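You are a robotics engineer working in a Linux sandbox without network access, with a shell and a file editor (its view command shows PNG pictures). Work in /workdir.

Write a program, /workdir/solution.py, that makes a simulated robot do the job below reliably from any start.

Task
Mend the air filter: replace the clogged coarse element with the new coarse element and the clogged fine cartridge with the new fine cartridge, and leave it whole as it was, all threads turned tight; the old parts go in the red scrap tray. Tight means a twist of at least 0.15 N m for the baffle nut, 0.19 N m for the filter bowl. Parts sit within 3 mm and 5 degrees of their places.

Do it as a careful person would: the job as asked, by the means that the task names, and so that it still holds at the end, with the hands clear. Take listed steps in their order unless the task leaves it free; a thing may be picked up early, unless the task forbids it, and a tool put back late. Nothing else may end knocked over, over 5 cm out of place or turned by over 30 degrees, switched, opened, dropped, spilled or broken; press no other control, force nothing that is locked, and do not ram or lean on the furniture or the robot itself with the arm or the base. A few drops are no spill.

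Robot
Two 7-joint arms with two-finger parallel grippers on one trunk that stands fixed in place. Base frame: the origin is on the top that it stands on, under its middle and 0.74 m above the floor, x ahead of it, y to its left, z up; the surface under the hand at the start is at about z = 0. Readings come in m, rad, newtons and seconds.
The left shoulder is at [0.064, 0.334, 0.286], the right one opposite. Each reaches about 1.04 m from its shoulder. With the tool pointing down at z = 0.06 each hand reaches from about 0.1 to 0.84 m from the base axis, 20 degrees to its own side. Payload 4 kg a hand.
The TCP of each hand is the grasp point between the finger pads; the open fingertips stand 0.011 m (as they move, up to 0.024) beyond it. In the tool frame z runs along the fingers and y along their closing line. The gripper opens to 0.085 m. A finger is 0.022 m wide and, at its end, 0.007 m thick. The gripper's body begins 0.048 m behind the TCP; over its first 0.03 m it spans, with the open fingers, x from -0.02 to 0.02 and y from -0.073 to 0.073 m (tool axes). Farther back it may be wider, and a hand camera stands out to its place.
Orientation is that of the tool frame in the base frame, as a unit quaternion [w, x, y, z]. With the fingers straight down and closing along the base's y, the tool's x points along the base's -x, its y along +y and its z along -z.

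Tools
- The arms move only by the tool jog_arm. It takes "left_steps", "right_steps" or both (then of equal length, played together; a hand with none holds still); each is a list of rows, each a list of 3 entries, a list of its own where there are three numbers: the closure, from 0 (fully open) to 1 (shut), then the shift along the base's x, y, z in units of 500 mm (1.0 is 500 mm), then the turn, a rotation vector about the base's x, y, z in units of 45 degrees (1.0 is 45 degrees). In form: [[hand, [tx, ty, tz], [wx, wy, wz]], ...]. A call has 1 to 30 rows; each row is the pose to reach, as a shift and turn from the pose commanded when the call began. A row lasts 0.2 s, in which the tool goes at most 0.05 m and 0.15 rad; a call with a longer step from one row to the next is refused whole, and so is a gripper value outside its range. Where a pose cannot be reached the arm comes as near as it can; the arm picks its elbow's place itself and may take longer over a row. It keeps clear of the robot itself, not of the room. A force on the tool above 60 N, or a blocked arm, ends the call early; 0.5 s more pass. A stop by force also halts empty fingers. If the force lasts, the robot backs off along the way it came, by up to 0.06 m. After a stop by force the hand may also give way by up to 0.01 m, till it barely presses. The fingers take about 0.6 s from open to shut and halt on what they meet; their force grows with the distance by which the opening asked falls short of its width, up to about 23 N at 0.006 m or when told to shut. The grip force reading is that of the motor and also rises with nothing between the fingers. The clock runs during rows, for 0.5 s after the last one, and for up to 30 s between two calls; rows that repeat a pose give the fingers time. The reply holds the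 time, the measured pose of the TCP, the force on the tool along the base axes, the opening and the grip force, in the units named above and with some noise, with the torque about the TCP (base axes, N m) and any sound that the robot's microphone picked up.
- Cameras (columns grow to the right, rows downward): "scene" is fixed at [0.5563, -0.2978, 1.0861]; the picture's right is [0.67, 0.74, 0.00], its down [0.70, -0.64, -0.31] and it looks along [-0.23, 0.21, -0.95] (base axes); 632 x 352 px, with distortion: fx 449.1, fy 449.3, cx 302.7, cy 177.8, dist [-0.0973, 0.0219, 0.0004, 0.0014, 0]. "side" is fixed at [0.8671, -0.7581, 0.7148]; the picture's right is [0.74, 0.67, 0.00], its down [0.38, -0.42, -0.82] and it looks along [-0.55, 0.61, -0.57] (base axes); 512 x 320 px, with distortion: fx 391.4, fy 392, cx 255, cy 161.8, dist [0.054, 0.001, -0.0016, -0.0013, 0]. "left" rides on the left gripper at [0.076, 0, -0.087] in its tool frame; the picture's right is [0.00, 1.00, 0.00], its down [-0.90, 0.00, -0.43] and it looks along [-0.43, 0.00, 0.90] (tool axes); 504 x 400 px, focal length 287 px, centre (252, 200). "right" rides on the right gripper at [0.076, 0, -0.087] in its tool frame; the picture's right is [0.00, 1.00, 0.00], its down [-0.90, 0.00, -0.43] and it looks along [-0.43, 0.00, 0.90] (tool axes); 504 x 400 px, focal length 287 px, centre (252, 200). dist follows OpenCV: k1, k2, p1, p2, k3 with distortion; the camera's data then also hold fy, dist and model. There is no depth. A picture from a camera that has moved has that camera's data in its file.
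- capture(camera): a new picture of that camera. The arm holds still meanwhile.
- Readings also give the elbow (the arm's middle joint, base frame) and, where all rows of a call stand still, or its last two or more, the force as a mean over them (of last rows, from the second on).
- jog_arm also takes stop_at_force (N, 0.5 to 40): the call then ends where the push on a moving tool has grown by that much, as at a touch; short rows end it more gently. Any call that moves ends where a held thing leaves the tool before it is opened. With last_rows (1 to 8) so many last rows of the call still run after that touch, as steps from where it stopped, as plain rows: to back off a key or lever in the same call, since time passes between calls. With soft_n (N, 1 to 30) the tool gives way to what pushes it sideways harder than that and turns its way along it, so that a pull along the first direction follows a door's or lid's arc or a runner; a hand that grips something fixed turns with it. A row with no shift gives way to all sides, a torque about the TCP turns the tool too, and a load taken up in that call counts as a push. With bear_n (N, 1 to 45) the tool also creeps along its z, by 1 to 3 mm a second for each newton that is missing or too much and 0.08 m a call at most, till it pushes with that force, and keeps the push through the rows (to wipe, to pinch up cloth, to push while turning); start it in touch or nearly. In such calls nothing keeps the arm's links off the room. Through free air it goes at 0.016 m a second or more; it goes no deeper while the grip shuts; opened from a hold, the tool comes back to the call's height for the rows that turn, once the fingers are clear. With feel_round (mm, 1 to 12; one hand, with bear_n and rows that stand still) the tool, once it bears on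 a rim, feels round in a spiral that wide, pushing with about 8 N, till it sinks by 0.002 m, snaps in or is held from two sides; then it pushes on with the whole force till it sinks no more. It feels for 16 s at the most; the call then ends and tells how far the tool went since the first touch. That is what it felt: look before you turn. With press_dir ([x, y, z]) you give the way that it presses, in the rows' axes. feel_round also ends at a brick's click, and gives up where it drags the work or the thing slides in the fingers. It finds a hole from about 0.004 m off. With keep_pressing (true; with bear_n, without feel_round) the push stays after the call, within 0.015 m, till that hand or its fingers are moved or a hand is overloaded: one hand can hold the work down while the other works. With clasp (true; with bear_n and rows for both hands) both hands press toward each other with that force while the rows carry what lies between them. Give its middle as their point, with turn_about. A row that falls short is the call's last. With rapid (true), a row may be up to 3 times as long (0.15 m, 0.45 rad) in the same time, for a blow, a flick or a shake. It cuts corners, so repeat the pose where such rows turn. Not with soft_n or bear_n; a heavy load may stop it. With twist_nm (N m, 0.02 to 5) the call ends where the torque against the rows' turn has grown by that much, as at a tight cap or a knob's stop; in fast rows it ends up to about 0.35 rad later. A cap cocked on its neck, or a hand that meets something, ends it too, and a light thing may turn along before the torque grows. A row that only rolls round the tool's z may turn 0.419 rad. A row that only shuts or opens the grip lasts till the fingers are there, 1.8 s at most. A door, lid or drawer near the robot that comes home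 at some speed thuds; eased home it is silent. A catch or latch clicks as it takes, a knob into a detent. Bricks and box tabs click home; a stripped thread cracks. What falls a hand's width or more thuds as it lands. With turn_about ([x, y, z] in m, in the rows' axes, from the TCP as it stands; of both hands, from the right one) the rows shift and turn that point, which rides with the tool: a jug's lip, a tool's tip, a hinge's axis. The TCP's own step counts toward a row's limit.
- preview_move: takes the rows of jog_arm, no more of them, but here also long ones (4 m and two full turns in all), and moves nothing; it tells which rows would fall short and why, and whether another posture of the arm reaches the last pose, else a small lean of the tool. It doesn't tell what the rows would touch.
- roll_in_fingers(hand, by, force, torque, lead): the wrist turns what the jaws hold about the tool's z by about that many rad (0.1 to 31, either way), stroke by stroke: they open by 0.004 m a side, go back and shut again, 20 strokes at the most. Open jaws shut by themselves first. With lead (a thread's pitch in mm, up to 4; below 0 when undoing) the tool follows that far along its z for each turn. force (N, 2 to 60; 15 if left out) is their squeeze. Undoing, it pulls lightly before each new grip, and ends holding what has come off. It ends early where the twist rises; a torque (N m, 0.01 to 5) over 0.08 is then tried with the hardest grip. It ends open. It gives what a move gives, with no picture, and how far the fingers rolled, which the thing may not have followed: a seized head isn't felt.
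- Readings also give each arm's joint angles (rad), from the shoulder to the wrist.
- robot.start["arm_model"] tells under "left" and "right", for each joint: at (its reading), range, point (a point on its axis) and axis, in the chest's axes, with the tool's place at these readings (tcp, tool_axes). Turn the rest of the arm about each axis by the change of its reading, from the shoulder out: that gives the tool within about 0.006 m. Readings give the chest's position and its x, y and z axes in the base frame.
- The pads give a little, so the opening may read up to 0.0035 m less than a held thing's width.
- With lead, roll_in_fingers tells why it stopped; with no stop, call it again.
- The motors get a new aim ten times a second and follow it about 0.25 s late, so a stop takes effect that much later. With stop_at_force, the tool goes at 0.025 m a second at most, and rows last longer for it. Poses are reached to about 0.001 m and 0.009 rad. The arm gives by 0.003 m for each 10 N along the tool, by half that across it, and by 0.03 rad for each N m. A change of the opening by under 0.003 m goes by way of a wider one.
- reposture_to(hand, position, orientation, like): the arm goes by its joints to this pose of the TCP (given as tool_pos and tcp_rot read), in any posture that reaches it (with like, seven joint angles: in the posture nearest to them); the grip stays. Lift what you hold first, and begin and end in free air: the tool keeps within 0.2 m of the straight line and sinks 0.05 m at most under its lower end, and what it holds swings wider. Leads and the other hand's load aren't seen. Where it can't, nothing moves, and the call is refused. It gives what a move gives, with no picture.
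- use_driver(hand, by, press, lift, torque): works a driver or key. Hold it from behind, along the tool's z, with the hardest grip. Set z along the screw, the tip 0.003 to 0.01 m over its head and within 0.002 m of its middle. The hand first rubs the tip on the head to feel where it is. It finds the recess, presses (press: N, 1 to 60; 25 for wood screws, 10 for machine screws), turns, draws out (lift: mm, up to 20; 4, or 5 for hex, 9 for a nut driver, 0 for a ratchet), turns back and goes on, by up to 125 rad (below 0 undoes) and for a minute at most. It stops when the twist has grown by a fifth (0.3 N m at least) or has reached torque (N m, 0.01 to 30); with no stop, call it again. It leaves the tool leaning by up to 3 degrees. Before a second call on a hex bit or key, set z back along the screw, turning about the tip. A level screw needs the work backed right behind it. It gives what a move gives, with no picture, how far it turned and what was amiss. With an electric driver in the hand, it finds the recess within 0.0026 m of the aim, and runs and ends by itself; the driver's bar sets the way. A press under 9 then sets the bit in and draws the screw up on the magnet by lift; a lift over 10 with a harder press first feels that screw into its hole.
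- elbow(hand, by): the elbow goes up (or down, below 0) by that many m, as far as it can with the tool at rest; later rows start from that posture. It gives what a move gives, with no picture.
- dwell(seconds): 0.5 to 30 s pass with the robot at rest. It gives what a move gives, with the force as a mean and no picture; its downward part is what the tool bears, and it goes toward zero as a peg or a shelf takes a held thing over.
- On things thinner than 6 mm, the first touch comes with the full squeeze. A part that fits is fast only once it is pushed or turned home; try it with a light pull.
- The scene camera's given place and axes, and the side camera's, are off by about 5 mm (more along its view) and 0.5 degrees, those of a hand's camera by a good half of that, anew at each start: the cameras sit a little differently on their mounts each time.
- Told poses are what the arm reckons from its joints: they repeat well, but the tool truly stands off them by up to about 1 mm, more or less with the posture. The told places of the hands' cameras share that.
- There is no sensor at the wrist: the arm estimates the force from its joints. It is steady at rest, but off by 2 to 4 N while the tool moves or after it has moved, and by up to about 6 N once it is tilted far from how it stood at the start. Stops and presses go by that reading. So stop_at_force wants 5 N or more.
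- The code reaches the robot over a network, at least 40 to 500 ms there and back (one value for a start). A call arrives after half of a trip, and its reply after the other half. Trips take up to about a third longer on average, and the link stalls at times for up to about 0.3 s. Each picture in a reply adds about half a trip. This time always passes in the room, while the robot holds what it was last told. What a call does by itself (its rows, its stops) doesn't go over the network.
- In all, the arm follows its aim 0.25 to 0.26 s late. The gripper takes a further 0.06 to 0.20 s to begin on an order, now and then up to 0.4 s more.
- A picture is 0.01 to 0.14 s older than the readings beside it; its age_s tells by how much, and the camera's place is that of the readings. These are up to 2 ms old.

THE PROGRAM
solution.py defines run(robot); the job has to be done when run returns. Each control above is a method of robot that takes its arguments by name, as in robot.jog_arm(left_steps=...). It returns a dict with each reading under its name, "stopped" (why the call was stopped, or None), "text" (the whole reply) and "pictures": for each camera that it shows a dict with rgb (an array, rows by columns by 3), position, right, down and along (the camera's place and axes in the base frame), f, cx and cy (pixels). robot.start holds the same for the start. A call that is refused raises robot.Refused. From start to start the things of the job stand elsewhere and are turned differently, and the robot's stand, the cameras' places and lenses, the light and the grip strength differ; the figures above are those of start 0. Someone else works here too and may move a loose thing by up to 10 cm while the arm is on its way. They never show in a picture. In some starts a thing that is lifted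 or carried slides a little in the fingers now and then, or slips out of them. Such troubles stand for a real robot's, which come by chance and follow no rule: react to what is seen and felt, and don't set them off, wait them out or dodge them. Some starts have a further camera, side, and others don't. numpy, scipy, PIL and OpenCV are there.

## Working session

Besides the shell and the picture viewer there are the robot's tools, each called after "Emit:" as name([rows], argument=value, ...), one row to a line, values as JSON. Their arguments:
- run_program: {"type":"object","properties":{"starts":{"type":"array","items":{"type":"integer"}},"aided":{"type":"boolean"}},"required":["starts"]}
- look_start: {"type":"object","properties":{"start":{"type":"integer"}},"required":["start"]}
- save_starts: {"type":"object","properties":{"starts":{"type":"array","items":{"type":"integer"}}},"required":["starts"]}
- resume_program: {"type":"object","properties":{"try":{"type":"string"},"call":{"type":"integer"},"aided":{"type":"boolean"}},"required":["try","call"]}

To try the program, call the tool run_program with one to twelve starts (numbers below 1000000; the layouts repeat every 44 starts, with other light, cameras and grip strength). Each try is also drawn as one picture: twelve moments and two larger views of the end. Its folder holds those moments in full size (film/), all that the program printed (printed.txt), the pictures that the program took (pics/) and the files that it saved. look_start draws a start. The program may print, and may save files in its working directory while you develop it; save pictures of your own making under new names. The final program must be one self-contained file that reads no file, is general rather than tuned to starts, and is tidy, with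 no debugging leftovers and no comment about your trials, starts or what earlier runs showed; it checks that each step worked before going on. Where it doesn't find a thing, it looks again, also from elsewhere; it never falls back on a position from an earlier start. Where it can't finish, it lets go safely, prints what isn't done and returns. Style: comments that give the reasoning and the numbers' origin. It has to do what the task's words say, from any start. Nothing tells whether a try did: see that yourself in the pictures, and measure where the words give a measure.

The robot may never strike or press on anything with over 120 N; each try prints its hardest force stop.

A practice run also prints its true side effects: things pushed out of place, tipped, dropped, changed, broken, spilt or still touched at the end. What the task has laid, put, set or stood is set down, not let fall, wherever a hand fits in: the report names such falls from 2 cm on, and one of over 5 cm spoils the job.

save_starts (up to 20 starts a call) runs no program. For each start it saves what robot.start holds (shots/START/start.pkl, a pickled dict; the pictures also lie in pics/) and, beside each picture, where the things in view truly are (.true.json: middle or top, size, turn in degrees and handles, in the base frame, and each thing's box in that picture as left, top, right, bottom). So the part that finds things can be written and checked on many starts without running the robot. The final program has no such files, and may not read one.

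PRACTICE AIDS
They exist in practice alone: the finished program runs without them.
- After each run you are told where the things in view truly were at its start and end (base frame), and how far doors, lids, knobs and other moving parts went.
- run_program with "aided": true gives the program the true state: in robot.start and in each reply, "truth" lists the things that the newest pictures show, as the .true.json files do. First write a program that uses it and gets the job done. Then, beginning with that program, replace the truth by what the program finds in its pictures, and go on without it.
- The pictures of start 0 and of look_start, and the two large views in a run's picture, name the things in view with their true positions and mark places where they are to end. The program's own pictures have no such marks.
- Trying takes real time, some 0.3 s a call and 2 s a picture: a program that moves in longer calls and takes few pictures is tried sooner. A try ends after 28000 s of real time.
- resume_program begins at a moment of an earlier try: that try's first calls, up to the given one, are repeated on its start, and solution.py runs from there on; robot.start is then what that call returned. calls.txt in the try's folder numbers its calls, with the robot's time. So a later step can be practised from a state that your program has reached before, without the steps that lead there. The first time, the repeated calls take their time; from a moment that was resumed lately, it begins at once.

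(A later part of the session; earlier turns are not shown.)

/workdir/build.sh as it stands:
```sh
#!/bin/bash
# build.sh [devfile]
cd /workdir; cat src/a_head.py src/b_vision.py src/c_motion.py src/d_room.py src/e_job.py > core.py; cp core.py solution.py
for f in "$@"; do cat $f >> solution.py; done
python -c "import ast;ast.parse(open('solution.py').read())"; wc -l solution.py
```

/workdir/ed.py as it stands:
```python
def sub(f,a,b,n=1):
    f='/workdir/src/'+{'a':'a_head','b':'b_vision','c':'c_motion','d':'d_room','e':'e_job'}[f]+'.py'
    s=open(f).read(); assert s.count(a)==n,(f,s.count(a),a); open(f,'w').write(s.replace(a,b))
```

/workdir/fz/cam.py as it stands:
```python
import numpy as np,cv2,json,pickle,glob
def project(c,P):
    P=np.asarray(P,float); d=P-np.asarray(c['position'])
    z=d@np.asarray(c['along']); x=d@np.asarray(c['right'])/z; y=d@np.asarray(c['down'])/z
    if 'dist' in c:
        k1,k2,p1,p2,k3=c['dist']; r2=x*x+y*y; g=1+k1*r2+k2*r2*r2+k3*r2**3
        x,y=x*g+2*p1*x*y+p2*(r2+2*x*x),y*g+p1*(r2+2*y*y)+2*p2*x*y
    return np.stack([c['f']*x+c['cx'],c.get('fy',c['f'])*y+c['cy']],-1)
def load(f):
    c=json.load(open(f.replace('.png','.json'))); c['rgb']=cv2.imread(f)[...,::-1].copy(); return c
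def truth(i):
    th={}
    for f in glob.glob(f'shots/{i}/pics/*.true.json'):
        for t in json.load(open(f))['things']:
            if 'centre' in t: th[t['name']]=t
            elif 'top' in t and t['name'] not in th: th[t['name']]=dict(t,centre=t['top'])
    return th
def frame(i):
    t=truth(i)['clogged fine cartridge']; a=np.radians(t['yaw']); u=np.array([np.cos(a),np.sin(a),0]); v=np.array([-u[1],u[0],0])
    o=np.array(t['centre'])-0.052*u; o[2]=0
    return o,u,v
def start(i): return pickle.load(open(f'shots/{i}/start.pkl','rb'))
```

```bash
cd /workdir; cat src/b_vision.py
```

```text
# -------------------------------------------------------------------------------------- vision

def ramp(value, zero, one):
    return np.clip((value - zero) / (one - zero), 0, 1)


class View:
    """A picture, sorted into colours, with the camera that took it."""

    def __init__(self, picture):
        self.position = np.array(picture["position"], float)
        self.axes = np.array([picture[name] for name in ("right", "down", "along")], float)
        self.focal = np.array([picture["f"], picture.get("fy", picture["f"])])
        self.centre = np.array([picture["cx"], picture["cy"]])
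        self.lens = np.array(picture.get("dist", np.zeros(5)), float)
        self.logs = np.log(cv2.GaussianBlur(picture["rgb"].astype(np.float32), (0, 0), 0.7) + 4)
        self.sight = np.full(self.logs.shape[:2], 9, np.float32)    # how far till the robot hides it

        # The bench's blue paint is the reference for white and for brightness. Against grey it
        # has 0.26 less red and 0.23 more blue than green, in logarithms.
        red, green, blue = np.moveaxis(self.logs, 2, 0)
        red, blue = red - green, blue - green
        bluest = np.percentile((blue - red)[::4, ::4], 90)
        paint = (blue - red > np.clip(bluest - 0.12, 0.15, 0.28)) & (blue > 0.03) & (green > 3.6)
        if paint.sum() > 500:
            red = red - np.median(red[paint]) - 0.26
            blue = blue - np.median(blue[paint]) + 0.23
        light = green - np.median(green[paint] if paint.sum() > 500 else green)
        # Shadows and sheen come and go, so light and dark are judged against what is around.
        size = 2 * int(0.018 * self.focal[0] / max(self.position[2], 0.15)) + 1
        around = cv2.medianBlur(np.clip(128 + 64 * light[::2, ::2], 0, 255).astype(np.uint8), size)
        relief = light - (cv2.resize(around, light.shape[::-1]).astype(np.float32) - 128) / 64
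        cool = blue - red
        grey = ramp(np.hypot(red, blue + 0.04), 0.26, 0.16)
        dull = ramp(np.hypot(red + 0.1, blue - 0.12), 0.4, 0.27)
        self.colours = {
            "bench": ramp(cool, 0.2, 0.36) * ramp(blue, 0.02, 0.1) * ramp(light, -1.1, -0.8),
            "orange": ramp(blue, -0.1, -0.5) * ramp(red + blue, -0.05, -0.3) * ramp(red, -0.1, 0),
            "red": ramp(red, 0.1, 0.45) * ramp(red + blue, -0.1, 0.1),
            "paper": grey * ramp(light, -0.1, 0.15),
            "white": grey * ramp(light, -0.45, -0.15),
            "green": ramp(red, -0.12, -0.35) * ramp(blue, 0.02, -0.15),
            "brown": ramp(cool, -0.1, -0.4) * ramp(cool, -1.5, -1.2) * ramp(red + blue, 0.35, 0.15),
            "blue": np.maximum(ramp(cool, 0.6, 0.85) * ramp(blue, 0.15, 0.3),
                               ramp(relief, 0.15, 0.3) * ramp(cool, 0.4, 0.5)),
            "dark": np.maximum(ramp(relief, -0.12, -0.4) * dull, grey * ramp(light, 0.1, -0.15)),
        }
        self.light = light

    @property
    def open(self):
        """1 where nothing is in the way at any distance, else 0."""
        return (self.sight > 8).astype(np.float32)

    def project(self, points):
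        local = (points - self.position) @ self.axes.T
        flat = local[..., :2] / np.maximum(local[..., 2:], 0.01)
        x, y = flat[..., 0], flat[..., 1]
        k1, k2, p1, p2, k3 = self.lens
        r2 = np.minimum(x * x + y * y, 2.0)     # the lens model holds only inside the picture
        gain = 1 + r2 * (k1 + r2 * (k2 + r2 * k3))
        bent = np.stack([x * gain + 2 * p1 * x * y + p2 * (r2 + 2 * x * x),
                         y * gain + 2 * p2 * x * y + p1 * (r2 + 2 * y * y)], axis=-1)
        return bent * self.focal + self.centre

    def ground(self, pixels, height=0.0):
        """Where the rays through these pixels meet a level plane."""
        flat = (np.reshape(pixels, (-1, 1, 2)) - self.centre) / self.focal
        flat = cv2.undistortPoints(flat, np.eye(3), self.lens)[:, 0]
        rays = np.column_stack([flat, np.ones(len(flat))]) @ self.axes
        reach = (height - self.position[2]) / np.minimum(rays[:, 2:], -0.05)
        return self.position + rays * reach

    def read(self, image, points):
        """An image's values at points in space; zero outside of the picture."""
        pixels = np.clip(self.project(points), -9, 9999).astype(np.float32)
        flat = pixels.reshape(-1, pixels.shape[-2], 2)
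        values = np.vstack([cv2.remap(image, flat[k:k + 30000], None, cv2.INTER_LINEAR)
                            for k in range(0, len(flat), 30000)])
        return values.reshape(pixels.shape[:-1] + image.shape[2:])

    def sees(self, points):
        return self.read(self.sight, points) > np.abs((points - self.position) @ self.axes[2])

    def any_of(self, colours):
        return np.max([self.colours[name] for name in colours], axis=0)

    def share(self, colour, points):
        """The share of the points that are seen to have this colour."""
        return self.read(self.colours[colour] * self.open, points).mean(axis=-1)

    def shows(self, part):
        """Whether most of a part would be in sight, if it were where it is thought to be."""
        rim = outline(self, part.foot[None], part.axis[None], part.kind.shape[:1], 0)
        return self.sees(rim).mean() > 0.75

    def misses(self, part):
        """Whether a part's place is in sight, and the part is plainly not there."""
        inside = outline(self, part.foot[None], part.axis[None], part.kind.shape[:1], -0.004)
        return self.shows(part) and self.read(self.any_of(part.colours), inside).mean() < 0.1

    def hide_robot(self, centres, radii):
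        """Marks what these balls cover. The robot is grey and black, so colours stay in view."""
        depths = (centres - self.position) @ self.axes[2]
        pixels = self.project(centres)
        for k in np.argsort(-depths):
            if depths[k] > radii[k] and np.abs(pixels[k]).max() < 3000:
                size = int(self.focal[0] * radii[k] / depths[k]) + 2
                cv2.circle(self.sight, tuple(map(int, pixels[k])), size, float(depths[k]), -1)
        vivid = self.any_of(("bench", "orange", "red", "green"))
        self.sight[(vivid > 0.9) & (self.light > -0.9)] = 9

    def hide_hull(self, corners):
        pixels = np.clip(self.project(corners), -3000, 3000).astype(np.int32)
        cv2.fillConvexPoly(self.sight, cv2.convexHull(pixels), 0)

    def blobs(self, colour, height, least, most, gap=1):
        """Middles of the patches of a colour whose areas, at that height, lie between two sizes."""
        mask = (self.colours[colour] * self.open > 0.5).astype(np.uint8)
        mask = cv2.morphologyEx(mask, cv2.MORPH_CLOSE, np.ones((gap, gap), np.uint8))
        _, _, stats, pixels = cv2.connectedComponentsWithStats(mask)
        if len(pixels) < 2:
            return np.zeros((0, 3))
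        points = self.ground(pixels[1:], height)
        scale = (points - self.position) @ self.axes[2] / self.focal[0]
        areas = stats[1:, cv2.CC_STAT_AREA] * scale ** 2
        return points[(areas > least) & (areas < most)]


def best_pose(score, seeds, reach):
    """The best pose (x, y, yaw) within reach of any seed, with its score."""
    around = np.arange(-reach, reach + 0.005, 0.012)
    offsets = grid(around, around, np.arange(0, np.pi, np.pi / 18))
    results = [(0.0, None)]
    for seed in seeds:
        poses = offsets + at_height(seed, 0)
        results += [climb(score, pose, (0.006, 0.006, 0.08), 5)
                    for pose in poses[np.argsort(-score(poses))[:3]]]
    return max(results, key=lambda result: result[0])


def plate_score(view, bands):
    """Scores poses by an orange rim with the bench just outside and grey housings inside."""
    inner, outer = (np.vstack([rectangle(*(PLATE[:2] + side * band), PLATE[2]) for band in bands])
                    for side in (-1, 1))
    housings = rectangle(0.07, 0.022, HOUSING_TOP, 6)
    contrast = (view.colours["orange"] - view.colours["bench"]) * view.open
    return lambda poses: (view.read(contrast, placed(poses, inner)).mean(axis=-1)
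                          - view.read(contrast, placed(poses, outer)).mean(axis=-1)
                          - view.share("orange", placed(poses, housings))) / 2


def fit_plate(view, pose):
    """The plate's pose as this view has it, from a rough one. None if too little of it shows."""
    around = np.arange(-0.024, 0.025, 0.008)
    poses = pose + grid(around, around, [0])
    rough = poses[np.argmax(plate_score(view, (0.006, 0.014))(poses))]
    pixel = np.linalg.norm(at_height(pose, 0) - view.position) / view.focal[0]
    score, pose = climb(plate_score(view, (1.5 * pixel, 3 * pixel)), rough, (0.004, 0.004, 0.03), 5)
    shown = view.sees(placed(pose, rectangle(*PLATE))).mean()
    return pose if shown > 0.35 and score > 0.35 * shown else None


def nut_vote(view, plate):
    """Above zero if the blue nut shows on the plate's first filter, below zero on its second."""
    top = grid(*[np.linspace(-0.011, 0.011, 5)] * 2, [NUT.seat + NUT.height])
    first, second = (placed(plate, top + [side * STATION_OFFSET, 0, 0]) for side in (-1, 1))
    cool = np.clip(view.logs[..., 2] - view.logs[..., 0], 0, 1)
    shown = view.sees(first) & view.sees(second)
    return ((view.read(cool, first) - view.read(cool, second)) * shown).mean()


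def find_plate(views):
    """The plate's pose, with its x pointing from the coarse filter to the fine one."""
    found = [best_pose(plate_score(view, (0.006, 0.014)), view.blobs("orange", 0, 0.002, 0.04, 5),
                       0.072) for view in views]
    score, pose = max(found, key=lambda result: result[0])
    if score < 0.45:
        return None
    fits = [(view, fit_plate(view, pose)) for view in views]
    vote = sum(nut_vote(view, fit) for view, fit in fits if fit is not None)
    return pose + [0, 0, np.pi * (vote < 0)] if abs(vote) > 0.15 else None


def find_box(view, colour, size, seeds):
    """The score and pose of an open box of one colour, such as the tray."""
    rim, foot = (rectangle(*(size[:2] - 0.007), height) for height in (size[2], 0.005))
    outside = [rectangle(*(size[:2] + 0.006), height) for height in (size[2], 0)]
    inside = np.vstack([rim, foot[::2], rectangle(*size[:2] / 2, size[2], 4)])

    def score(poses):
        # Where a wall's outside shows, the colour reaches past the rim but not past the foot.
        spill = np.minimum(*(view.read(view.colours[colour], placed(poses, ring)) for ring in outside))
        return (view.share(colour, placed(poses, inside)) - spill.mean(axis=-1)
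                - view.share("bench", placed(poses, np.vstack([rim, foot]))))

    return best_pose(score, seeds, 0.6 * size[:2].max())


def leaflet_face(across, up):
    """Points on the leaflet's face, from the middle of its lower edge; 1 is its rim."""
    return grid(across, up)[:, [0, 1, 1]] * LEAFLET


def find_leaflet(views, plate):
    """The leaflet is a sheet that hides the bench, with bench before and beside it."""
    face = leaflet_face(np.linspace(-0.96, 0.96, 12), np.linspace(0.03, 0.97, 8))
    rim = np.vstack([leaflet_face(np.linspace(-0.96, 0.96, 16), [0.03]),
                     leaflet_face((-0.96, 0.96), np.linspace(0.03, 0.97, 8))])
    beside = np.vstack([grid(np.linspace(-0.2, 0.2, 16), [-0.01], [0]),
                        leaflet_face((-1.05, 1.05), np.linspace(0.03, 0.97, 8))])

    def score(poses):
        return sum(view.share("paper", placed(poses, np.vstack([face, rim])))
                   - 3 * view.share("bench", placed(poses, np.vstack([face, rim])))
                   + view.share("bench", placed(poses, beside)) for view in views)

    # It stands beside the filter and faces it, so that whoever works there can read it.
    offsets = grid(np.arange(-0.3, 0.31, 0.03), np.arange(0.06, 0.42, 0.03),
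                   np.arange(-0.6, 0.61, 0.15))
    poses = np.column_stack([placed(plate, offsets * [1, 1, 0])[0, :, :2], offsets[:, 2] + plate[2]])
    found = [climb(score, pose, (0.015, 0.015, 0.07)) for pose in poses[np.argsort(-score(poses))[:5]]]
    score, pose = max(found, key=lambda result: result[0])
    return pose if score > 0.6 else None


def bench_points(view):
    """Points of the bench's top that a picture shows. Specks and the dark blue sign are left out."""
    mask = (view.colours["bench"] * view.open > 0.9) & (view.light > -0.45)
    mask = cv2.morphologyEx(mask.astype(np.uint8), cv2.MORPH_OPEN, np.ones((11, 11), np.uint8))
    pixels = 3 * np.argwhere(mask[::3, ::3])[:, ::-1]
    return view.ground(pixels) if len(pixels) else np.zeros((0, 3))


def outline(view, anchors, axes, shape, grow):
    """Points round the silhouettes of cylinders that are grown (or shrunk) all round."""
    eye = unit(view.position - anchors)
    side = unit(np.cross(axes, eye))
    front = np.cross(side, axes)
    facing = np.sign((axes * eye).sum(axis=1))[:, None]
    points = []
    for radius, low, high in shape:
        # The camera's side of a cylinder is outlined by its far end, the other side by its near end.
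        count = 2 * int(radius / 0.0013)
        angles = np.r_[(np.arange(count) + 0.5) * TURN / count, 0, 0, 0, np.pi, np.pi, np.pi]
        ends = np.r_[-np.sign(np.sin(angles[:count])), -0.6, 0, 0.6, -0.6, 0, 0.6] * facing
        along = (low + high) / 2 + ends * ((high - low) / 2 + grow)
        ring = np.cos(angles)[:, None] * side[:, None] + np.sin(angles)[:, None] * front[:, None]
        points.append(anchors[:, None] + along[..., None] * axes[:, None] + (radius + grow) * ring)
    return np.concatenate(points, axis=1)


def find_part(view, part, seeds):
    """Yields the best standing and lying fit (score, foot, axis) at each seed on what carries it."""
    kind = part.kind
    anchor = np.mean(kind.shape[0][1:])
    shape = [(radius, low - anchor, high - anchor) for radius, low, high in kind.shape]
    layers = np.dstack([view.logs, view.any_of(part.colours)])
    ground = view.any_of(("bench", "red", "orange"))
    foreign = view.any_of({"green", "brown", "red", "paper", "blue"} - set(part.colours))
    foreign = np.maximum(foreign - layers[..., 3], 0)

    def pose_of(poses, level, lying):
        axes = spin(poses[:, 2])[:, :, 0] if lying else np.tile(UP, (len(poses), 1))
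        height = level + (kind.radius if lying else anchor)
        return np.column_stack([poses[:, :2], np.full(len(poses), height)]), axes

    def score(poses, level, lying, band):
        # Its own colours just inside of the outline and not outside, and a sharp change across it.
        inner, outer = (outline(view, *pose_of(poses, level, lying), shape, grow)
                        for grow in (-band, band))
        change = view.read(layers, inner) - view.read(layers, outer)
        evidence = 0.4 * change[..., 3] + 0.6 * np.tanh(np.linalg.norm(change[..., :3], axis=-1) / 0.35)
        return np.where(view.sees(outer), evidence, 0.3).mean(axis=1)   # hidden is weak evidence

    def likeness(middle, axis, band):
        # It must have no other thing's colour, and be on something that a part can rest on.
        inner, outer = (outline(view, middle[None], axis[None], shape[:1], grow)
                        for grow in (-band, 2 * band))
        value = (ramp(view.read(foreign, inner).mean(), 0.5, 0.1)
                 * ramp(view.read(ground, outer).mean(), 0.1, 0.6))
        if kind is CARTRIDGE:       # their caps are all alike, so a side that shows has to fit
            eye = unit(view.position - middle)
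            side = (middle + np.linspace(-0.015, 0.015, 9)[:, None] * axis
                    + kind.radius * unit(eye - (eye @ axis) * axis))
            value *= max(ramp(view.share(part.colours[0], side), 0, 0.25),
                         ramp(abs(eye @ axis), 0.95, 0.98))
        return value

    for seed, lying in itertools.product(seeds, (False, True)):
        band = max(0.0012, 1.4 * np.linalg.norm(seed - view.position) / view.focal[0])
        around, headings = np.linspace(-0.018, 0.018, 10), np.arange(72 if lying else 1) * TURN / 72
        poses = grid(around, around, headings[:36:3]) + at_height(seed, 0)
        # A bowl's plug is easily missed at first, so a second round tries all headings again.
        for _ in range(1 + lying):
            rough = poses[np.argmax(score(poses, seed[2], lying, max(band, 0.0022)))]
            value, pose = climb(lambda poses: score(poses, seed[2], lying, band), rough,
                                (0.002, 0.002, 0.08 * lying), 3)
            poses = pose + grid([0], [0], headings)
        (middle,), (axis,) = pose_of(pose[None], seed[2], lying)
        yield value * likeness(middle, axis, band), middle - anchor * axis, axis


def find_plug(view, centre):
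    """A filter's axis, from the black drain plug on its bowl. None if that does not show near centre."""
    def score(points):
        feet = np.column_stack([points, np.full(len(points), BOWL.seat)])
        inner, outer = (view.read(view.light, outline(view, feet, 0 * feet + UP, BOWL.shape[1:], grow))
                        for grow in (-0.0012, 0.0012))
        return np.tanh((outer - inner) / 0.3).mean(axis=1)

    around = np.arange(-0.03, 0.031, 0.0015)
    points = centre[:2] + grid(around, around)
    value, point = climb(score, points[np.argmax(score(points))], (0.001, 0.001), 2)
    return at_height(point, 0) if value > 0.7 else None


def find_foot(view, part):
    """1 if a cartridge's bore is at its supposed foot, -1 if not, 0 if neither end shows well."""
    facing = part.axis @ unit(view.position - part.middle)
    end = part.middle + np.sign(facing) * part.axis * part.kind.height / 2
    ring = spin(np.arange(16) * TURN / 16)[:, :, 0] @ frame_along(part.axis).T
    middle, rim = (end + np.vstack([radius * ring for radius in radii])
                   for radii in ((0.001, 0.003), (0.0085, 0.0105)))
    if abs(facing) < 0.4 or np.linalg.norm(view.position - end) > 0.36 or not view.sees(rim).all():
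        return 0
    # The bore is darker than the cap by 0.5 to 1.4 in logarithms; a closed cap varies by 0.2.
    bore = np.median(view.read(view.light, rim)) - np.median(view.read(view.light, middle)) > 0.35
    return 1 if bore == (facing < 0) else -1


def part_seeds(view, part, level):
    """Patches that have the part's colour and are not too large or too small for it."""
    radius, low, high = part.kind.shape[0]
    area = 2 * radius * (high - low) + np.pi * radius ** 2
    height = (low + high) / 2
    return view.blobs(part.colours[0], level + height, 0.03 * area, 2.5 * area, 3) - height * UP
```

```bash
cd /workdir; cat roll.py; echo ------; cat rollv.py; echo ------; cat dev_drop.py; echo -----; cat dev_log.py; echo ----; cat dr.sh; echo ---; cat ed.py
```

```text
"""where rolled parts end, and whether they can be got at"""
import sys,pickle,collections,multiprocessing,io,contextlib
from mock import *
def setup(i):
    m=Mock(i); j=MJob(m); j.prepare(); r=j.room
    for P in (r.coarse,r.fine): P.felt=True
    for p in (r.new_element,r.new_cartridge): p.place='lost'
    r.coarse_bowl.place=r.nut.place=r.old_element.place='lost'
    return m,j
def true_solids(j): return [(a,b,c,0.0 if d<0.02 else d,e) for a,b,c,d,e in j.planner.furniture()]
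def sample(j,rng,part):
    r=j.room; k=part.kind; sol=true_solids(j)
    def pose(xy,h):
        a=spin(h)[:,0]; return at_height(xy,r.floor(at_height(xy,0))+k.radius)-a*k.height/2,a
    def gap(xy,h): b=part_balls(k,*pose(xy,h)); return gaps(sol,b[:,:3],b[:,3]).min()
    while True:
        st=(r.coarse,r.fine)[rng.integers(2)].centre[:2]; b=rng.uniform(0,TURN); xy=st+rng.uniform(0.05,0.16)*spin(b)[:2,0]
        d=b+rng.normal()*0.8; h=d+np.pi/2+np.pi*rng.integers(2)
        if r.floor(at_height(xy,0))<0.01 and gap(xy,h)>0: break
    step=0.003*spin(d)[:2,0]; touch=False
    for _ in range(int(rng.exponential(0.16)/0.003)):
        if not r.on_bench(at_height(xy+8*step,0)) and gap(xy+8*step,h)>0.02: return None
        if gap(xy+step,h)<0:
            touch=True
            for _ in range(rng.integers(0,25)):   # swings round against the obstacle
                o=max((gap(xy+step/2,h+e),e) for e in (-0.04,0.04))
                if o[0]<0: break
                xy,h=xy+step/2,h+o[1]
            xy=xy-rng.integers(0,4)*step*(rng.random()<0.5)
            break
        xy=xy+step
    return (*pose(xy,h),touch)
def work(i):
    with contextlib.redirect_stdout(io.StringIO()): m,j=setup(i)
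    r=j.room; rng=np.random.default_rng(i); out=[]
    for part in (r.coarse_bowl,)*8+(r.new_cartridge,)*4+(r.new_element,)*4:
        s=sample(j,rng,part)
        if s is None: out.append((i,part.name,'off',None,None)); continue
        part.foot,part.axis,touch=s; part.place='bench'; part.fallen=True
        out.append((i,part.name,judge(j,part),part.foot.copy(),part.axis.copy())); part.place='lost'
    return out
def judge(j,part):
    g=j.planner.any_grasps(part,j.arms[0])
    if g: return 'ok' if g[0][0].cost<5 else 'tight'
    if hasattr(j.planner,'drag') and j.planner.drag(part): return 'drag'
    return 'none'
if __name__=='__main__':
    with multiprocessing.Pool(2) as P: res=sum(P.map(work,range(44)),[])
    pickle.dump(res,open('/tmp/roll.pkl','wb')); c=collections.defaultdict(collections.Counter)
    for x in res: c[x[1]][x[2]]+=1
    for k in c: print(k,dict(c[k]))
------
import sys,pickle,roll
from roll import *
def draw(j,part,title):
    xs=np.arange(-0.2,0.2,0.002); c=part.middle
    P=np.stack(np.meshgrid(c[0]+xs,c[1]-xs),-1); im=np.full(P.shape[:2]+(3,),255,np.uint8)
    sol=j.planner.furniture((part,))
    for z,col in ((0.25,(235,220,220)),(0.1,(220,180,180)),(0.05,(150,150,220)),(0.02,(110,110,110)),(0.003,(60,60,60))):
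        g=gaps(sol,np.dstack([P,np.full(P.shape[:2],z)]),0); im[(g<0)&((im[...,0]>=220)|(z>0.04))]=col
    im[gaps([drum(part.foot,part.axis,part.kind.radius,part.kind.height,0)],np.dstack([P,np.full(P.shape[:2],c[2])]),0)<0]=(0,160,0)
    cv2.putText(im,title,(3,12),0,0.4,(0,0,255)); im[:,-1]=im[-1]=0; return im
res=pickle.load(open('/tmp/roll.pkl','rb')); ims=[]; J={}
for n,(i,name,v,f,a) in enumerate(res):
    if v in sys.argv[1].split(',') and len(ims)<40:
        if i not in J: J[i]=setup(i)[1]
        j=J[i]; part=next(p for p in j.room.parts if p.name==name); part.foot,part.axis=f,a
        ims.append(draw(j,part,'%d L%d %.2f %.2f'%(n,i,*part.middle[:2])))
while len(ims)%8: ims.append(ims[0]*0)
cv2.imwrite('v/m.png',np.vstack([np.hstack(ims[k:k+8]) for k in range(0,len(ims),8)]))
------


# ---- DEV forced drops
import pickle as _pk, copy as _cp
HAZARD = 0.022      # per laden row
class DSpy(Spy):
    job = None; drops = 0; last = []
    def keep(s, r):
        super().keep(r)
        if r.get('pictures'): s.last = r.get('truth') or []
    def jog_arm(s, **k):
        h = 'left' if 'left_steps' in k else 'right'; arm = s.job.arms[h == 'right']; rows = k[h + '_steps']
        fr = _sys._getframe(1); names = []
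        while fr: names.append(fr.f_code.co_name); fr = fr.f_back
        free = 'drive' in names or ('probe' in names and 'take_off' in names) or ('glide' in names and 'grasp' in names)
        if arm.part and free and s.drops < 6 and 'withdraw' not in names:
            near = min(np.linalg.norm((arm.pos - st.centre)[:2]) for st in (s.job.room.coarse, s.job.room.fine)) < 0.03
            for i in range(len(rows)):
                if s.rng.random() < HAZARD * (0.6 if arm.part.name == s.prev else 1):
                    s.drops += 1; s.prev = arm.part.name
                    loose = max(0, 1 - (arm.opening + 0.02) / 0.085)
                    tail = [rows[min(j, len(rows) - 1)] for j in range(i, i + 3)]
                    k[h + '_steps'] = rows[:i] + [[loose, *r[1:]] for r in tail] + [[1.0, *tail[-1][1:]]]
                    k.pop('stop_at_force', None)
                    r = Spy.__getattr__(s, 'jog_arm')(**k)
                    s.log('DROP', arm.part.name, np.round(r[h + '_tool_pos'], 3))
                    r['stopped'] = 'the held thing left the tool'
                    return r
        return Spy.__getattr__(s, 'jog_arm')(**k)
class DJob(LJob):
    saved = 0
    def view(s, camera, picture):
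        v = super().view(camera, picture); v.picture, v.truth, v.camera, v.call = picture, s.robot.last, camera, s.robot.n
        return v
    def spot_part(s, part, views, near=0.0):
        views = list(views); v = views[0]
        if part.fallen and len(views) == 1:
            s.saved += 1
            room = _cp.copy(s.room); 
            def plain(p): return dict(name=p.name, place=p.place, foot=p.foot, axis=p.axis, fallen=p.fallen, sure=p.sure, misses=list(p.misses))
            _pk.dump(dict(picture={k: x for k, x in v.picture.items()}, position=v.position, sight=v.sight.astype(np.float16), truth=v.truth, camera=v.camera, call=v.call, near=near, part=part.name,
                          parts=[plain(p) for p in room.parts], room={k: getattr(room, k) for k in ('plate', 'tray', 'leaflet', 'bin', 'bin_score', 'extent', 'bare')},
                          centres=[room.coarse.centre, room.fine.centre]), open('spot_%03d.pkl' % s.saved, 'wb'))
        ok = Job.spot_part(s, part, views, near); name = NAMES.get(part.name, 'filter bowl')
        ts = [t for t in v.truth if t['name'] == name and 'centre' in t]
        if name == 'filter bowl':
            o = s.room.fine_bowl if part is s.room.coarse_bowl else s.room.coarse_bowl
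            ts = [t for t in ts if o.foot is None or np.linalg.norm(o.middle - t['centre']) > 0.03]
        t = ts[0] if ts else None
        s.robot.log('   SPOT', part.name, v.camera, ok and part.middle.round(3), ok and part.axis.round(2), 'true', t and (t['centre'], t.get('tilt')), 'err', ok and t and (1000 * (part.middle - t['centre'])).round(0))
        return ok
    def attempt(s, step, *a):
        s.robot.log('STEP', step.__name__, [p.name for p in a]); bad = 0
        for count in range(14):
            try:
                if count: s.recover()
                step(*a); return True
            except Slipped as e: print('S', end=' '); bad = 0
            except Setback as e:
                print('[%d]' % s.robot.n, str(e)[:60], end='; '); bad += 1
                if bad >= 4: break
        return False
def run(robot):
    spy = DSpy(robot); spy.prev = None
    spy.rng = np.random.default_rng(int(abs(robot.start['pictures']['scene']['rgb'].astype(float).sum())))
    def init(self, *a): _init(self, *a); spy.log('SETBACK', *a)
    Setback.__init__ = init
    spy.job = DJob(spy); spy.job.run(); print('t', round(spy.t), 'calls', spy.n, 'drops', spy.drops)
-----


# ---- DEV
import time as _time, traceback as _tb, sys as _sys
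class Spy:
    def __init__(s, robot):
        s._r = robot; s.start = robot.start; s.Refused = robot.Refused; s.f = open('log.txt', 'w'); s.n = 0; s.t = robot.start['t']; s.truth = {}; s.cpu=_time.process_time()
        s.keep(robot.start)
    def keep(s, r):
        for t in r.get('truth', []) or []:
            if 'centre' in t: s.truth[t['name']] = t
    def log(s, *a): print(*a, file=s.f, flush=True)
    def __getattr__(s, name):
        def f(**k):
            s.n += 1; cpu=_time.process_time()-s.cpu
            who = []; fr = _sys._getframe(1)
            while fr and len(who) < 9:
                if fr.f_code.co_name not in ('call', 'send', 'follow', 'attempt', 'run', '<module>', '<genexpr>'): who.append(fr.f_code.co_name)
                if fr.f_code.co_name=='attempt': break
                fr = fr.f_back
            try: r = getattr(s._r, name)(**k)
            except Exception as e: s.log(s.n, 'REFUSED', name, e); raise
            s.keep(r); s.t = r.get('t', s.t)
            h = k.get('hand') or ('left' if 'left_steps' in k else 'right' if 'right_steps' in k else None)
            out = '%3d %6.1f %s' % (s.n, s.t, '<'.join(who[:4]))
            if cpu>1.5: out+=' cpu%.0f'%cpu
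            if h:
                R = Rotation.from_quat(np.roll(r[h + '_tcp_rot'], -1)).as_matrix(); q = r[h + '_joint angles']
                out += ' %s%s p(%.4f %.4f %.4f) y%.2f tl%.3f o%.4f F(%.0f %.0f %.0f) T%.2f q3 %.2f q7 %.2f' % (h[0], '' if name == 'jog_arm' else ':' + name[:4], *r[h + '_tool_pos'], np.arctan2(-R[1, 0], -R[0, 0]), np.arccos(min(1, -R[2, 2])), r[h + '_opening'], *r[h + '_contact_force'], r[h + '_wrist_torque'][2], q[2], q[6])
                if name=='jog_arm': out+=' n%d'%len(k[h+'_steps'])
            else: out += ' %s %s' % (name, k)
            if r.get('stopped'): out += ' STOP ' + r['stopped'][:70]
            for w in ('short', 'sound', 'felt', 'sank'):
                if w in r.get('text', ''):
                    i = r['text'].find(w); out += ' TXT ' + r['text'][max(0, i - 50):i + 90].replace('\n', ' '); break
            s.log(out); s.cpu=_time.process_time(); return r
        return f
NAMES = {'new element': 'new coarse element', 'new cartridge': 'new fine cartridge', 'clogged element': 'clogged coarse element', 'clogged cartridge': 'clogged fine cartridge', 'baffle nut': 'baffle nut'}
class LJob(Job):
    def spot_part(s, part, views, near=0.0):
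        ok = super().spot_part(part, views, near); t = s.robot.truth.get(NAMES.get(part.name))
        s.robot.log('   SPOT', part.name, ok, ok and part.middle.round(4), ok and part.axis.round(2), 'err', ok and t and (1000 * (part.middle - t['centre'])).round(1))
        return ok
    def map_room(s, views):
        super().map_room(views); r = s.room
        s.robot.log('   ROOM plate', r.plate.round(4), 'coarse', r.coarse.centre.round(4), 'tray', r.tray, 'leaf', r.leaflet, 'bin', r.bin, r.bin_score, r.extent.round(2).tolist())
    def attempt(s, step, *a):
        s.robot.log('STEP', step.__name__, [p.name for p in a]); return super().attempt(step, *a)
    def recover(s):
        s.robot.log('RECOVER'); return super().recover()
_init = Setback.__init__
def run(robot):
    spy = Spy(robot)
    def init(self, *a): _init(self, *a); spy.log('SETBACK', *a)
    Setback.__init__ = init
    LJob(spy).run(); print('t', round(spy.t), 'calls', spy.n)
----
#!/bin/bash
# each drop with the first true place seen after it
for d in "$@"; do echo "== $d"; awk '/^DROP|slipped out/{ if ($1=="DROP") {print prev; print $0}; w=1 } /SPOT/{ if (w && $0 !~ /true None/) {print; w=0} } {prev=substr($0,1,100)}' $d/log.txt | cut -c1-190; done
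---
def sub(f,a,b,n=1):
    f='/workdir/src/'+{'a':'a_head','b':'b_vision','c':'c_motion','d':'d_room','e':'e_job'}[f]+'.py'
    s=open(f).read(); assert s.count(a)==n,(f,s.count(a),a); open(f,'w').write(s.replace(a,b))
```

```bash
cd /workdir; cat mock.py; echo -----; cat fuzz.py; ls runs | tail -8
```

```text
import sys,time,traceback,os
os.environ['OMP_NUM_THREADS']='1';os.environ['OPENBLAS_NUM_THREADS']='1'
import numpy as np, cam, core
from core import *
class Refused(Exception): pass
class Mock:
    Refused=Refused
    def __init__(s,i):
        s.start=cam.start(i); s.i=i; s.T=cam.truth(i); s.o,s.u,s.v=cam.frame(i)
        s.ch={h:Chain(s.start,h) for h in('left','right')}
        s.q={h:np.array(s.start[h+'_joint angles']) for h in s.ch}
        s.aim={h:[x[0] for x in s.ch[h].forward(s.q[h])[:2]] for h in s.ch}
        s.op={h:0.085 for h in s.ch}; s.held={h:None for h in s.ch}; s.t=0; s.n=0; s.log=[]; s.maxq3=0; s.repost=0; s.falls=[]; s.grips=0
        C,F=s.o-0.052*s.u,s.o+0.052*s.u
        def P(kind,xy,st,on): return dict(kind=kind,foot=at_height(xy,kind.seat if on else 0),st=st,on=on,rise=0.,axis=UP.copy())
        s.P={"coarse filter's bowl":P(BOWL,C,C,1),"fine filter's bowl":P(BOWL,F,F,1),'baffle nut':P(NUT,C,C,1),'clogged element':P(ELEMENT,C,C,1),'clogged cartridge':P(CARTRIDGE,F,F,1),
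             'new element':P(ELEMENT,s.T['new coarse element']['centre'],C,0),'new cartridge':P(CARTRIDGE,s.T['new fine cartridge']['centre'],F,0)}
        s.tray=np.r_[s.T['red scrap tray']['centre'][:2],np.arctan2(s.u[1],s.u[0])] if 'red scrap tray' in s.T else np.r_[(s.o+0.26*s.u)[:2],np.arctan2(s.u[1],s.u[0])]
    def reply(s,stopped=None):
        r=dict(stopped=stopped,text='',t=s.t); s.n+=1
        for h in s.ch:
            p,R=(x[0] for x in s.ch[h].forward(s.q[h])[:2])
            r[h+'_tool_pos']=p.tolist(); r[h+'_tcp_rot']=np.roll(Rotation.from_matrix(R).as_quat(),1).tolist(); r[h+'_joint angles']=s.q[h].tolist(); r[h+'_opening']=s.op[h]; r[h+'_contact_force']=[0,0,0]
        return r
    def ik(s,h,pos,rot):
        q=s.q[h].copy(); ch=s.ch[h]
        for _ in range(30):
            t,R,pts,ax=(x[0] for x in ch.forward(q))
            e=np.r_[pos-t,rotation_vector(rot@R.T)]
            if np.abs(e).max()<2e-5: break
            J=np.hstack([np.cross(ax,t-pts),ax]).T
            d=J.T@np.linalg.solve(J@J.T+1e-5*np.eye(6),e); q+=d/max(1,np.abs(d).max()/0.1)
            q=np.clip(q,ch.low,ch.high)
        s.q[h]=q; s.maxq3=max(s.maxq3,abs(q[2]))
    def pose(s,h): return [x[0] for x in s.ch[h].forward(s.q[h])[:2]]
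    def grip(s,h,c):
        want=0.085*(1-c); p,R=s.pose(h)
        if s.held[h]:
            if want>s.op[h]:
                P=s.held[h][0]; s.held[h]=None; k=P['kind']; a=P['axis']; mid=P['foot']+a*k.height/2
                if mid[2]<0.06:
                    st=abs(a[2])>0.7; a=np.sign(1 if k.reversible else a[2])*UP if st else unit(at_height(a,0)); z=s.floor(mid)+(k.height/2 if st else k.radius)
                    s.falls.append(mid[2]-z); P['axis']=a; P['foot']=at_height(mid,z)-a*k.height/2
            else: return
        for n,P in s.P.items():
            k=P['kind']; tip=p+0.017*R[:,2]; d=tip-P['foot']; al=d@P['axis']; w=k.height if abs(P['axis']@R[:,1])>0.7 else k.width
            if np.linalg.norm(d-al*P['axis'])<0.014 and 0<al<k.height+0.004 and want<w<s.op[h]+0.001:
                s.held[h]=(P,(P['foot']-p)@R,P['axis']@R); s.op[h]=w; s.grips+=1; return
        s.op[h]=want
    def floor(s,f): return 0.004 if (np.abs(((f-at_height(s.tray,0))@spin(s.tray[2]))[:2])<TRAY[:2]).all() else 0
    def support(s,P):
        f=P['foot']; k=P['kind']; a=P['axis']
        if np.linalg.norm((f-P['st'])[:2])<0.01: return k.seat+k.travel+max(0,-a[2])*k.height
        return s.floor(f)+max(0,-a[2])*k.height+k.radius*np.sqrt(max(0,1-a[2]**2))
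    def jog_arm(s,left_steps=None,right_steps=None,stop_at_force=None,twist_nm=None,bear_n=None,feel_round=None):
        h='left' if left_steps else 'right'; rows=left_steps or right_steps
        if not 1<=len(rows)<=30: raise Refused('rows %d'%len(rows))
        p0,R0=s.aim[h]; lp,lR=p0,R0; tg=[]
        for c,t,w in rows:
            p,R=p0+0.5*np.array(t),rotation(np.array(w)*np.pi/4)@R0; rv=rotation_vector(R@lR.T)
            roll=np.linalg.norm(np.cross(rv,R[:,2]))<0.01
            if np.linalg.norm(p-lp)>0.05 or np.linalg.norm(rv)>(0.419 if roll else 0.15) or not 0<=c<=1: raise Refused('step too long %.3f %.3f'%(np.linalg.norm(p-lp),np.linalg.norm(rv)))
            tg.append((c,p,R)); lp,lR=p,R
        s.t+=0.8
        for c,p,R in tg:
            cp,cR=s.pose(h); s.t+=max(0.2,np.linalg.norm(p-cp)/0.025 if stop_at_force else 0); stop=None; o=s.op[h]
            H=s.held[h]
            if H:
                P=H[0]; k=P['kind']; turn=rotation_vector(R@cR.T)[2]; foot=p+R@H[1]
                if k.pitch and np.linalg.norm((foot-P['st'])[:2])<0.01 and not P['on'] and P['foot'][2]<k.seat+k.travel+0.0005 and turn<-0.01: P['on']=1; P['rise']=k.travel
                if k.pitch and P['on']:
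                    P['rise']+=turn*k.pitch/TURN
                    if P['rise']<0:
                        P['rise']=0
                        if twist_nm: stop='the torque grew by the amount asked'
                    if P['rise']>k.travel: P['on']=0
                    p=at_height(p,k.seat+P['rise']-(R@H[1])[2])
                else:
                    P['foot']=foot; P['axis']=R@H[2]; z=s.support(P)
                    if foot[2]<z:
                        p=p+(z-foot[2])*UP
                        if stop_at_force: stop='the force on the tool changed by as much as was asked'
                P['foot']=p+R@H[1]
            s.ik(h,p,R); s.grip(h,c); s.t+=abs(s.op[h]-o)*12
            s.log.append((h,s.q['left'].copy(),s.q['right'].copy()))
            if stop: s.aim[h]=s.pose(h); return s.reply(stop)
        s.aim[h]=[p,R] if np.linalg.norm(s.pose(h)[0]-tg[-1][1])<0.0001 else list(tg[-1][1:])
        return s.reply()
    def reposture_to(s,hand,position,orientation,like):
        s.q[hand]=np.array(like); s.aim[hand]=s.pose(hand); s.t+=5; s.repost+=1
        if s.held[hand]: p,R=s.aim[hand]; s.held[hand][0]['foot']=p+R@s.held[hand][1]; s.held[hand][0]['axis']=R@s.held[hand][2]
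        return s.reply()
    def roll_in_fingers(s,hand,by,force,torque):
        s.grip(hand,1); P=s.held[hand][0]; P['rise']-=by*P['kind'].pitch/TURN; s.t+=16; s.grip(hand,0.3); t=P['rise']<=0; P['rise']=max(P['rise'],0); s.aim[hand]=s.pose(hand)
        return s.reply('the twist at the wrist rose to the torque asked for' if t else None)
    def dwell(s,seconds): s.t+=seconds; return s.reply()
    def capture(s,camera): s.t+=0.5; return dict(pictures={camera:s.start['pictures'][camera]})
Room.note_clutter=lambda *a: None
class MJob(Job):
    live=False
    def view(s,c,p):
        if not s.live: s.V=getattr(s,'V',{}); s.V[c]=super().view(c,p)
        return s.V[c]
    def prepare(s):
        s.survey(); s.live=True; m=s.robot; r=s.room
        s.seen=(r.tray is not None,r.new_element.place,r.new_cartridge.place,r.leaflet is not None,round(float(r.bin_score),2),r.extent.round(2).tolist())
        s.perr=np.r_[1000*(r.plate[:2]-m.o[:2]),np.degrees((r.plate[2]-np.arctan2(m.u[1],m.u[0])+np.pi)%TURN-np.pi)].round()
        r.set_plate(np.r_[m.o[:2],np.arctan2(m.u[1],m.u[0])])
        s.choose_arms(); s.approach(s.at_filter(r.coarse_bowl,1)); s.spot_tray(0)
        for p in (r.new_element,r.new_cartridge): s.spot_part(p,0)
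    def spot_tray(s,v):
        if not s.live: return super().spot_tray(v)
        s.room.tray=s.robot.tray.copy(); return True
    def look_around(s,reach,skip=None): return s
    def shows(s,p): return True
    def look(s,c): s.robot.t+=0.5; return s.V['scene']
    def check_tray(s,v): pass
    def spot_part(s,part,v,near=0):
        if not s.live: return super().spot_part(part,v,near)
        part.foot=s.robot.P[part.name]['foot'].copy(); part.axis=s.robot.P[part.name]['axis'].copy(); part.sure=True
        if part.kind.reversible and part.axis[2]<-0.5: part.turn_over()
        part.place="tray" if s.room.in_tray(part.middle) else "bench"; return True
    def attempt(s,step,*a):
        t=s.robot.t; c=time.process_time(); ok=super().attempt(step,*a); s.times=getattr(s,'times',[])+[(round(s.robot.t-t),round(time.process_time()-c))]; return ok
if __name__=='__main__':
    for i in eval(sys.argv[1]):
        m=Mock(i); j=MJob(m); c=time.process_time()
        try: j.run()
        except Exception: traceback.print_exc()
        print('==',i,'t %.0f calls %d cpu %.0f q3 %.2f rep %d'%(m.t,m.n,time.process_time()-c,m.maxq3,m.repost),[x.arm and x.arm.side for x in (j.room.coarse,j.room.fine)],getattr(j,'perr',0),getattr(j,'seen',0),getattr(j,'times',0) if len(sys.argv)>2 else '',flush=True)
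-----
import signal,sys,time,traceback,os,io,contextlib
from mock import *
def _al(*a): raise TimeoutError('cpu')
signal.signal(signal.SIGALRM,_al)
def trial(i,seed,verbose=False):
    rng=np.random.default_rng([i,seed]); m=Mock(i); j=MJob(m); r=j.room
    j.prepare()
    for P in (r.coarse,r.fine): P.felt=True
    # state: take bowl(s) off quickly, without moving
    name=rng.choice(['new element','new cartridge','clogged element','clogged cartridge','baffle nut',"coarse filter's bowl"],p=[.22,.22,.14,.14,.14,.14])
    part=[p for p in r.parts if p.name==name][0]; k=part.kind
    off=[r.coarse_bowl]+([r.fine_bowl] if 'cartridge' in name else [])+([r.nut] if 'element' in name else [])
    for p in off:
        if p is part: continue
        pts=j.planner.handy_spots(p,p.station.arm,p.station.arm)[0]; p.place='bench'; p.foot=pts[0].copy(); m.P[p.name].update(foot=pts[0].copy(),on=0)
    if name=='new element': r.old_element.place='tray'; r.old_element.foot=at_height(r.tray,0.004); m.P['clogged element'].update(foot=r.old_element.foot.copy(),on=0)
    if name=='new cartridge': r.old_cartridge.place='tray'; r.old_cartridge.foot=at_height(r.tray,0.004); m.P['clogged cartridge'].update(foot=r.old_cartridge.foot.copy(),on=0)
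    part.place='lost'
    sol=[(a,b,c,0.0 if d<0.02 else d,e) for a,b,c,d,e in j.planner.solids(j.arms[0])+[rod(*it) for it in column(j.arms[0].chain)]]
    mode=rng.choice(['lying','stand','flip'],p=[.8,.1,.1]) if k is not NUT else rng.choice(['lying','stand'],p=[.25,.75])
    touch=rng.random()<0.35
    def pose(xy,h):
        a=spin(h)[:,0] if mode=='lying' else UP*(-1 if mode=='flip' and k is CARTRIDGE else 1)
        z=r.floor(at_height(xy,0))+(k.radius if mode=='lying' else k.height/2)
        return at_height(xy,z)-a*k.height/2,a
    def gap(xy,h):
        f,a=pose(xy,h); b=part_balls(k,f,a); g=gaps(sol,b[:,:3],b[:,3]).min()
        return g
    while True:
        xy=m.o[:2]+rng.normal(size=2)*0.16; h=rng.uniform(0,TURN)
        if not r.on_bench(at_height(xy,0)) or r.floor(at_height(xy,0))>0.0045 or gap(xy,h)<0.002: continue
        if touch:
            d=spin(h+np.pi/2)[:2,0]; n=0
            while gap(xy+0.002*d,h)>0 and n<100: xy=xy+0.002*d; n+=1
            if n==100 or not r.on_bench(at_height(xy,0)) or r.floor(at_height(xy,0))>0.0045: continue
        break
    f,a=pose(xy,h); m.P[name].update(foot=f,axis=a,on=0); j.spot_part(part,0); part.fallen=True
    loc=r.local(r.plate,part.middle)[:2].round(2); t0=m.t; c0=time.process_time(); out=io.StringIO()
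    with contextlib.redirect_stdout(out):
        signal.alarm(90)
        try: ok=j.attempt(j.scrap if 'clogged' in name else j.fit,part)
        except Exception: ok=False; traceback.print_exc(file=out)
    signal.alarm(0); P=m.P[name]; good=ok and ('clogged' in name or P['axis'][2]>0.99 or (k.reversible and P['axis'][2]<-0.99))
    lines=out.getvalue().strip().split('\n') if out.getvalue() else []
    print('OK ' if good else 'BAD',i,seed,name,mode,'touch' if touch else '',part.place,'xy',xy.round(3),'h %.2f'%h,'uv',loc,'t %.0f cpu %.0f'%(m.t-t0,time.process_time()-c0),'fall %.3f'%max(m.falls+[0]),'grips',m.grips,'nset',len(lines),(lines[0][:80]+' | '+lines[-1][:80]) if lines else '',flush=True)
    if verbose: print(out.getvalue())
    return j,m
if __name__=='__main__':
    for i,s in eval(sys.argv[1]): trial(i,s,len(sys.argv)>2)
031_start2201
031_start2202
031_start2203
031_start2204
031_start2205
031_start2206
031_start2232
032_start34
```

```bash
cd /workdir; cp -r src src_v2; python - <<'E'
from ed import sub
sub('a','''# The robot's mast as rods (one end, the other end, radius): its foot, bracket, pole and head.
MAST = [((0, 0, 0), (0, 0, 0.05), 0.055), ((-0.09, 0, 0.095), (0.05, 0, 0.095), 0.04),
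        ((0, 0, 0.11), (-0.155, 0, 0.74), 0.027), ((-0.15, 0, 0.78), (-0.12, 0, 0.86), 0.055)]
''','''# The robot's mast as rods (one end, the other end, radius): its foot, neck, pole, head and bracket.
MAST = [((0, 0, 0), (0, 0, 0.035), 0.053), ((0, 0, 0.035), (0, 0, 0.075), 0.04),
        ((0, 0, 0.11), (-0.155, 0, 0.74), 0.027), ((-0.15, 0, 0.78), (-0.12, 0, 0.86), 0.055),
        *[((-0.1, y, 0.1), (0.062, y, 0.1), 0.016) for y in (-0.016, 0, 0.016)]]
''')
E
./build.sh; time python roll.py; python rollv.py none; cat mastv2.py | head -40
```

```text
2121 solution.py
coarse filter's bowl {'tight': 13, 'ok': 235, 'none': 85, 'off': 19}
new cartridge {'off': 12, 'tight': 45, 'ok': 112, 'none': 7}
new element {'ok': 106, 'off': 19, 'tight': 39, 'none': 12}
import cam,numpy as np,cv2
from core import *
fs=['runs/031_start2201/pics/479_left.png','runs/030_start32/pics/328_left.png','runs/031_start2201/pics/451_left.png']
V=[View(cam.load(f)) for f in fs]; c=np.array([0,0,0.08])
def ray(k,x,y):
    v=V[k]; u=(2*v.project(c)).astype(int); px=np.array([x-520*k-260+u[0],y-250+u[1]])/2.-0.25
    return v.position,unit(v.ground(px)[0]-v.position)
def tri(*o):
    A=0;b=0
    for k,x,y in o: p,d=ray(k,x,y); M=np.eye(3)-np.outer(d,d); A=A+M; b=b+M@p
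    return np.linalg.solve(A,b).round(4)
print('front +y top',tri((0,255,197),(1,752,417),(2,1175,318)), tri((0,255,197),(1,655,365),(2,1175,318)))
print('front -y top',tri((0,402,196),(1,655,365),(2,1173,230)), tri((0,402,196),(1,752,417),(2,1173,230)))
print(tri((0,255,197),(1,752,417),(2,1173,230)),tri((0,402,196),(1,655,365),(2,1175,318)),tri((0,255,197),(1,655,365),(2,1173,230)),tri((0,402,196),(1,752,417),(2,1175,318)))
tiles=[]
for f,v in zip(fs,V):
    im=cv2.resize(cam.load(f)['rgb'][...,::-1],None,fx=2,fy=2); im=np.clip(im*1.6,0,255).astype(np.uint8)
    def poly(P,col): cv2.polylines(im,[(2*v.project(P)+0.5).astype(np.int32)],True,col)
    a=np.linspace(0,TURN,40)
    for z in (0,0.05): poly(np.c_[0.05*np.cos(a),0.05*np.sin(a),0*a+z],(0,255,255))
    for z in (0.094,0.111): poly(np.array([[0.073,0.028,z],[0.073,-0.028,z],[-0.12,-0.028,z],[-0.12,0.028,z]]),(0,0,255))
    u=(2*v.project(c)).astype(int)+400; tiles.append(cv2.copyMakeBorder(im,400,400,400,400,0)[u[1]-250:u[1]+250,u[0]-260:u[0]+260])
cv2.imwrite('v/m.png',np.hstack(tiles))
real	1m26.549s
user	2m32.402s
sys	0m6.223s
```

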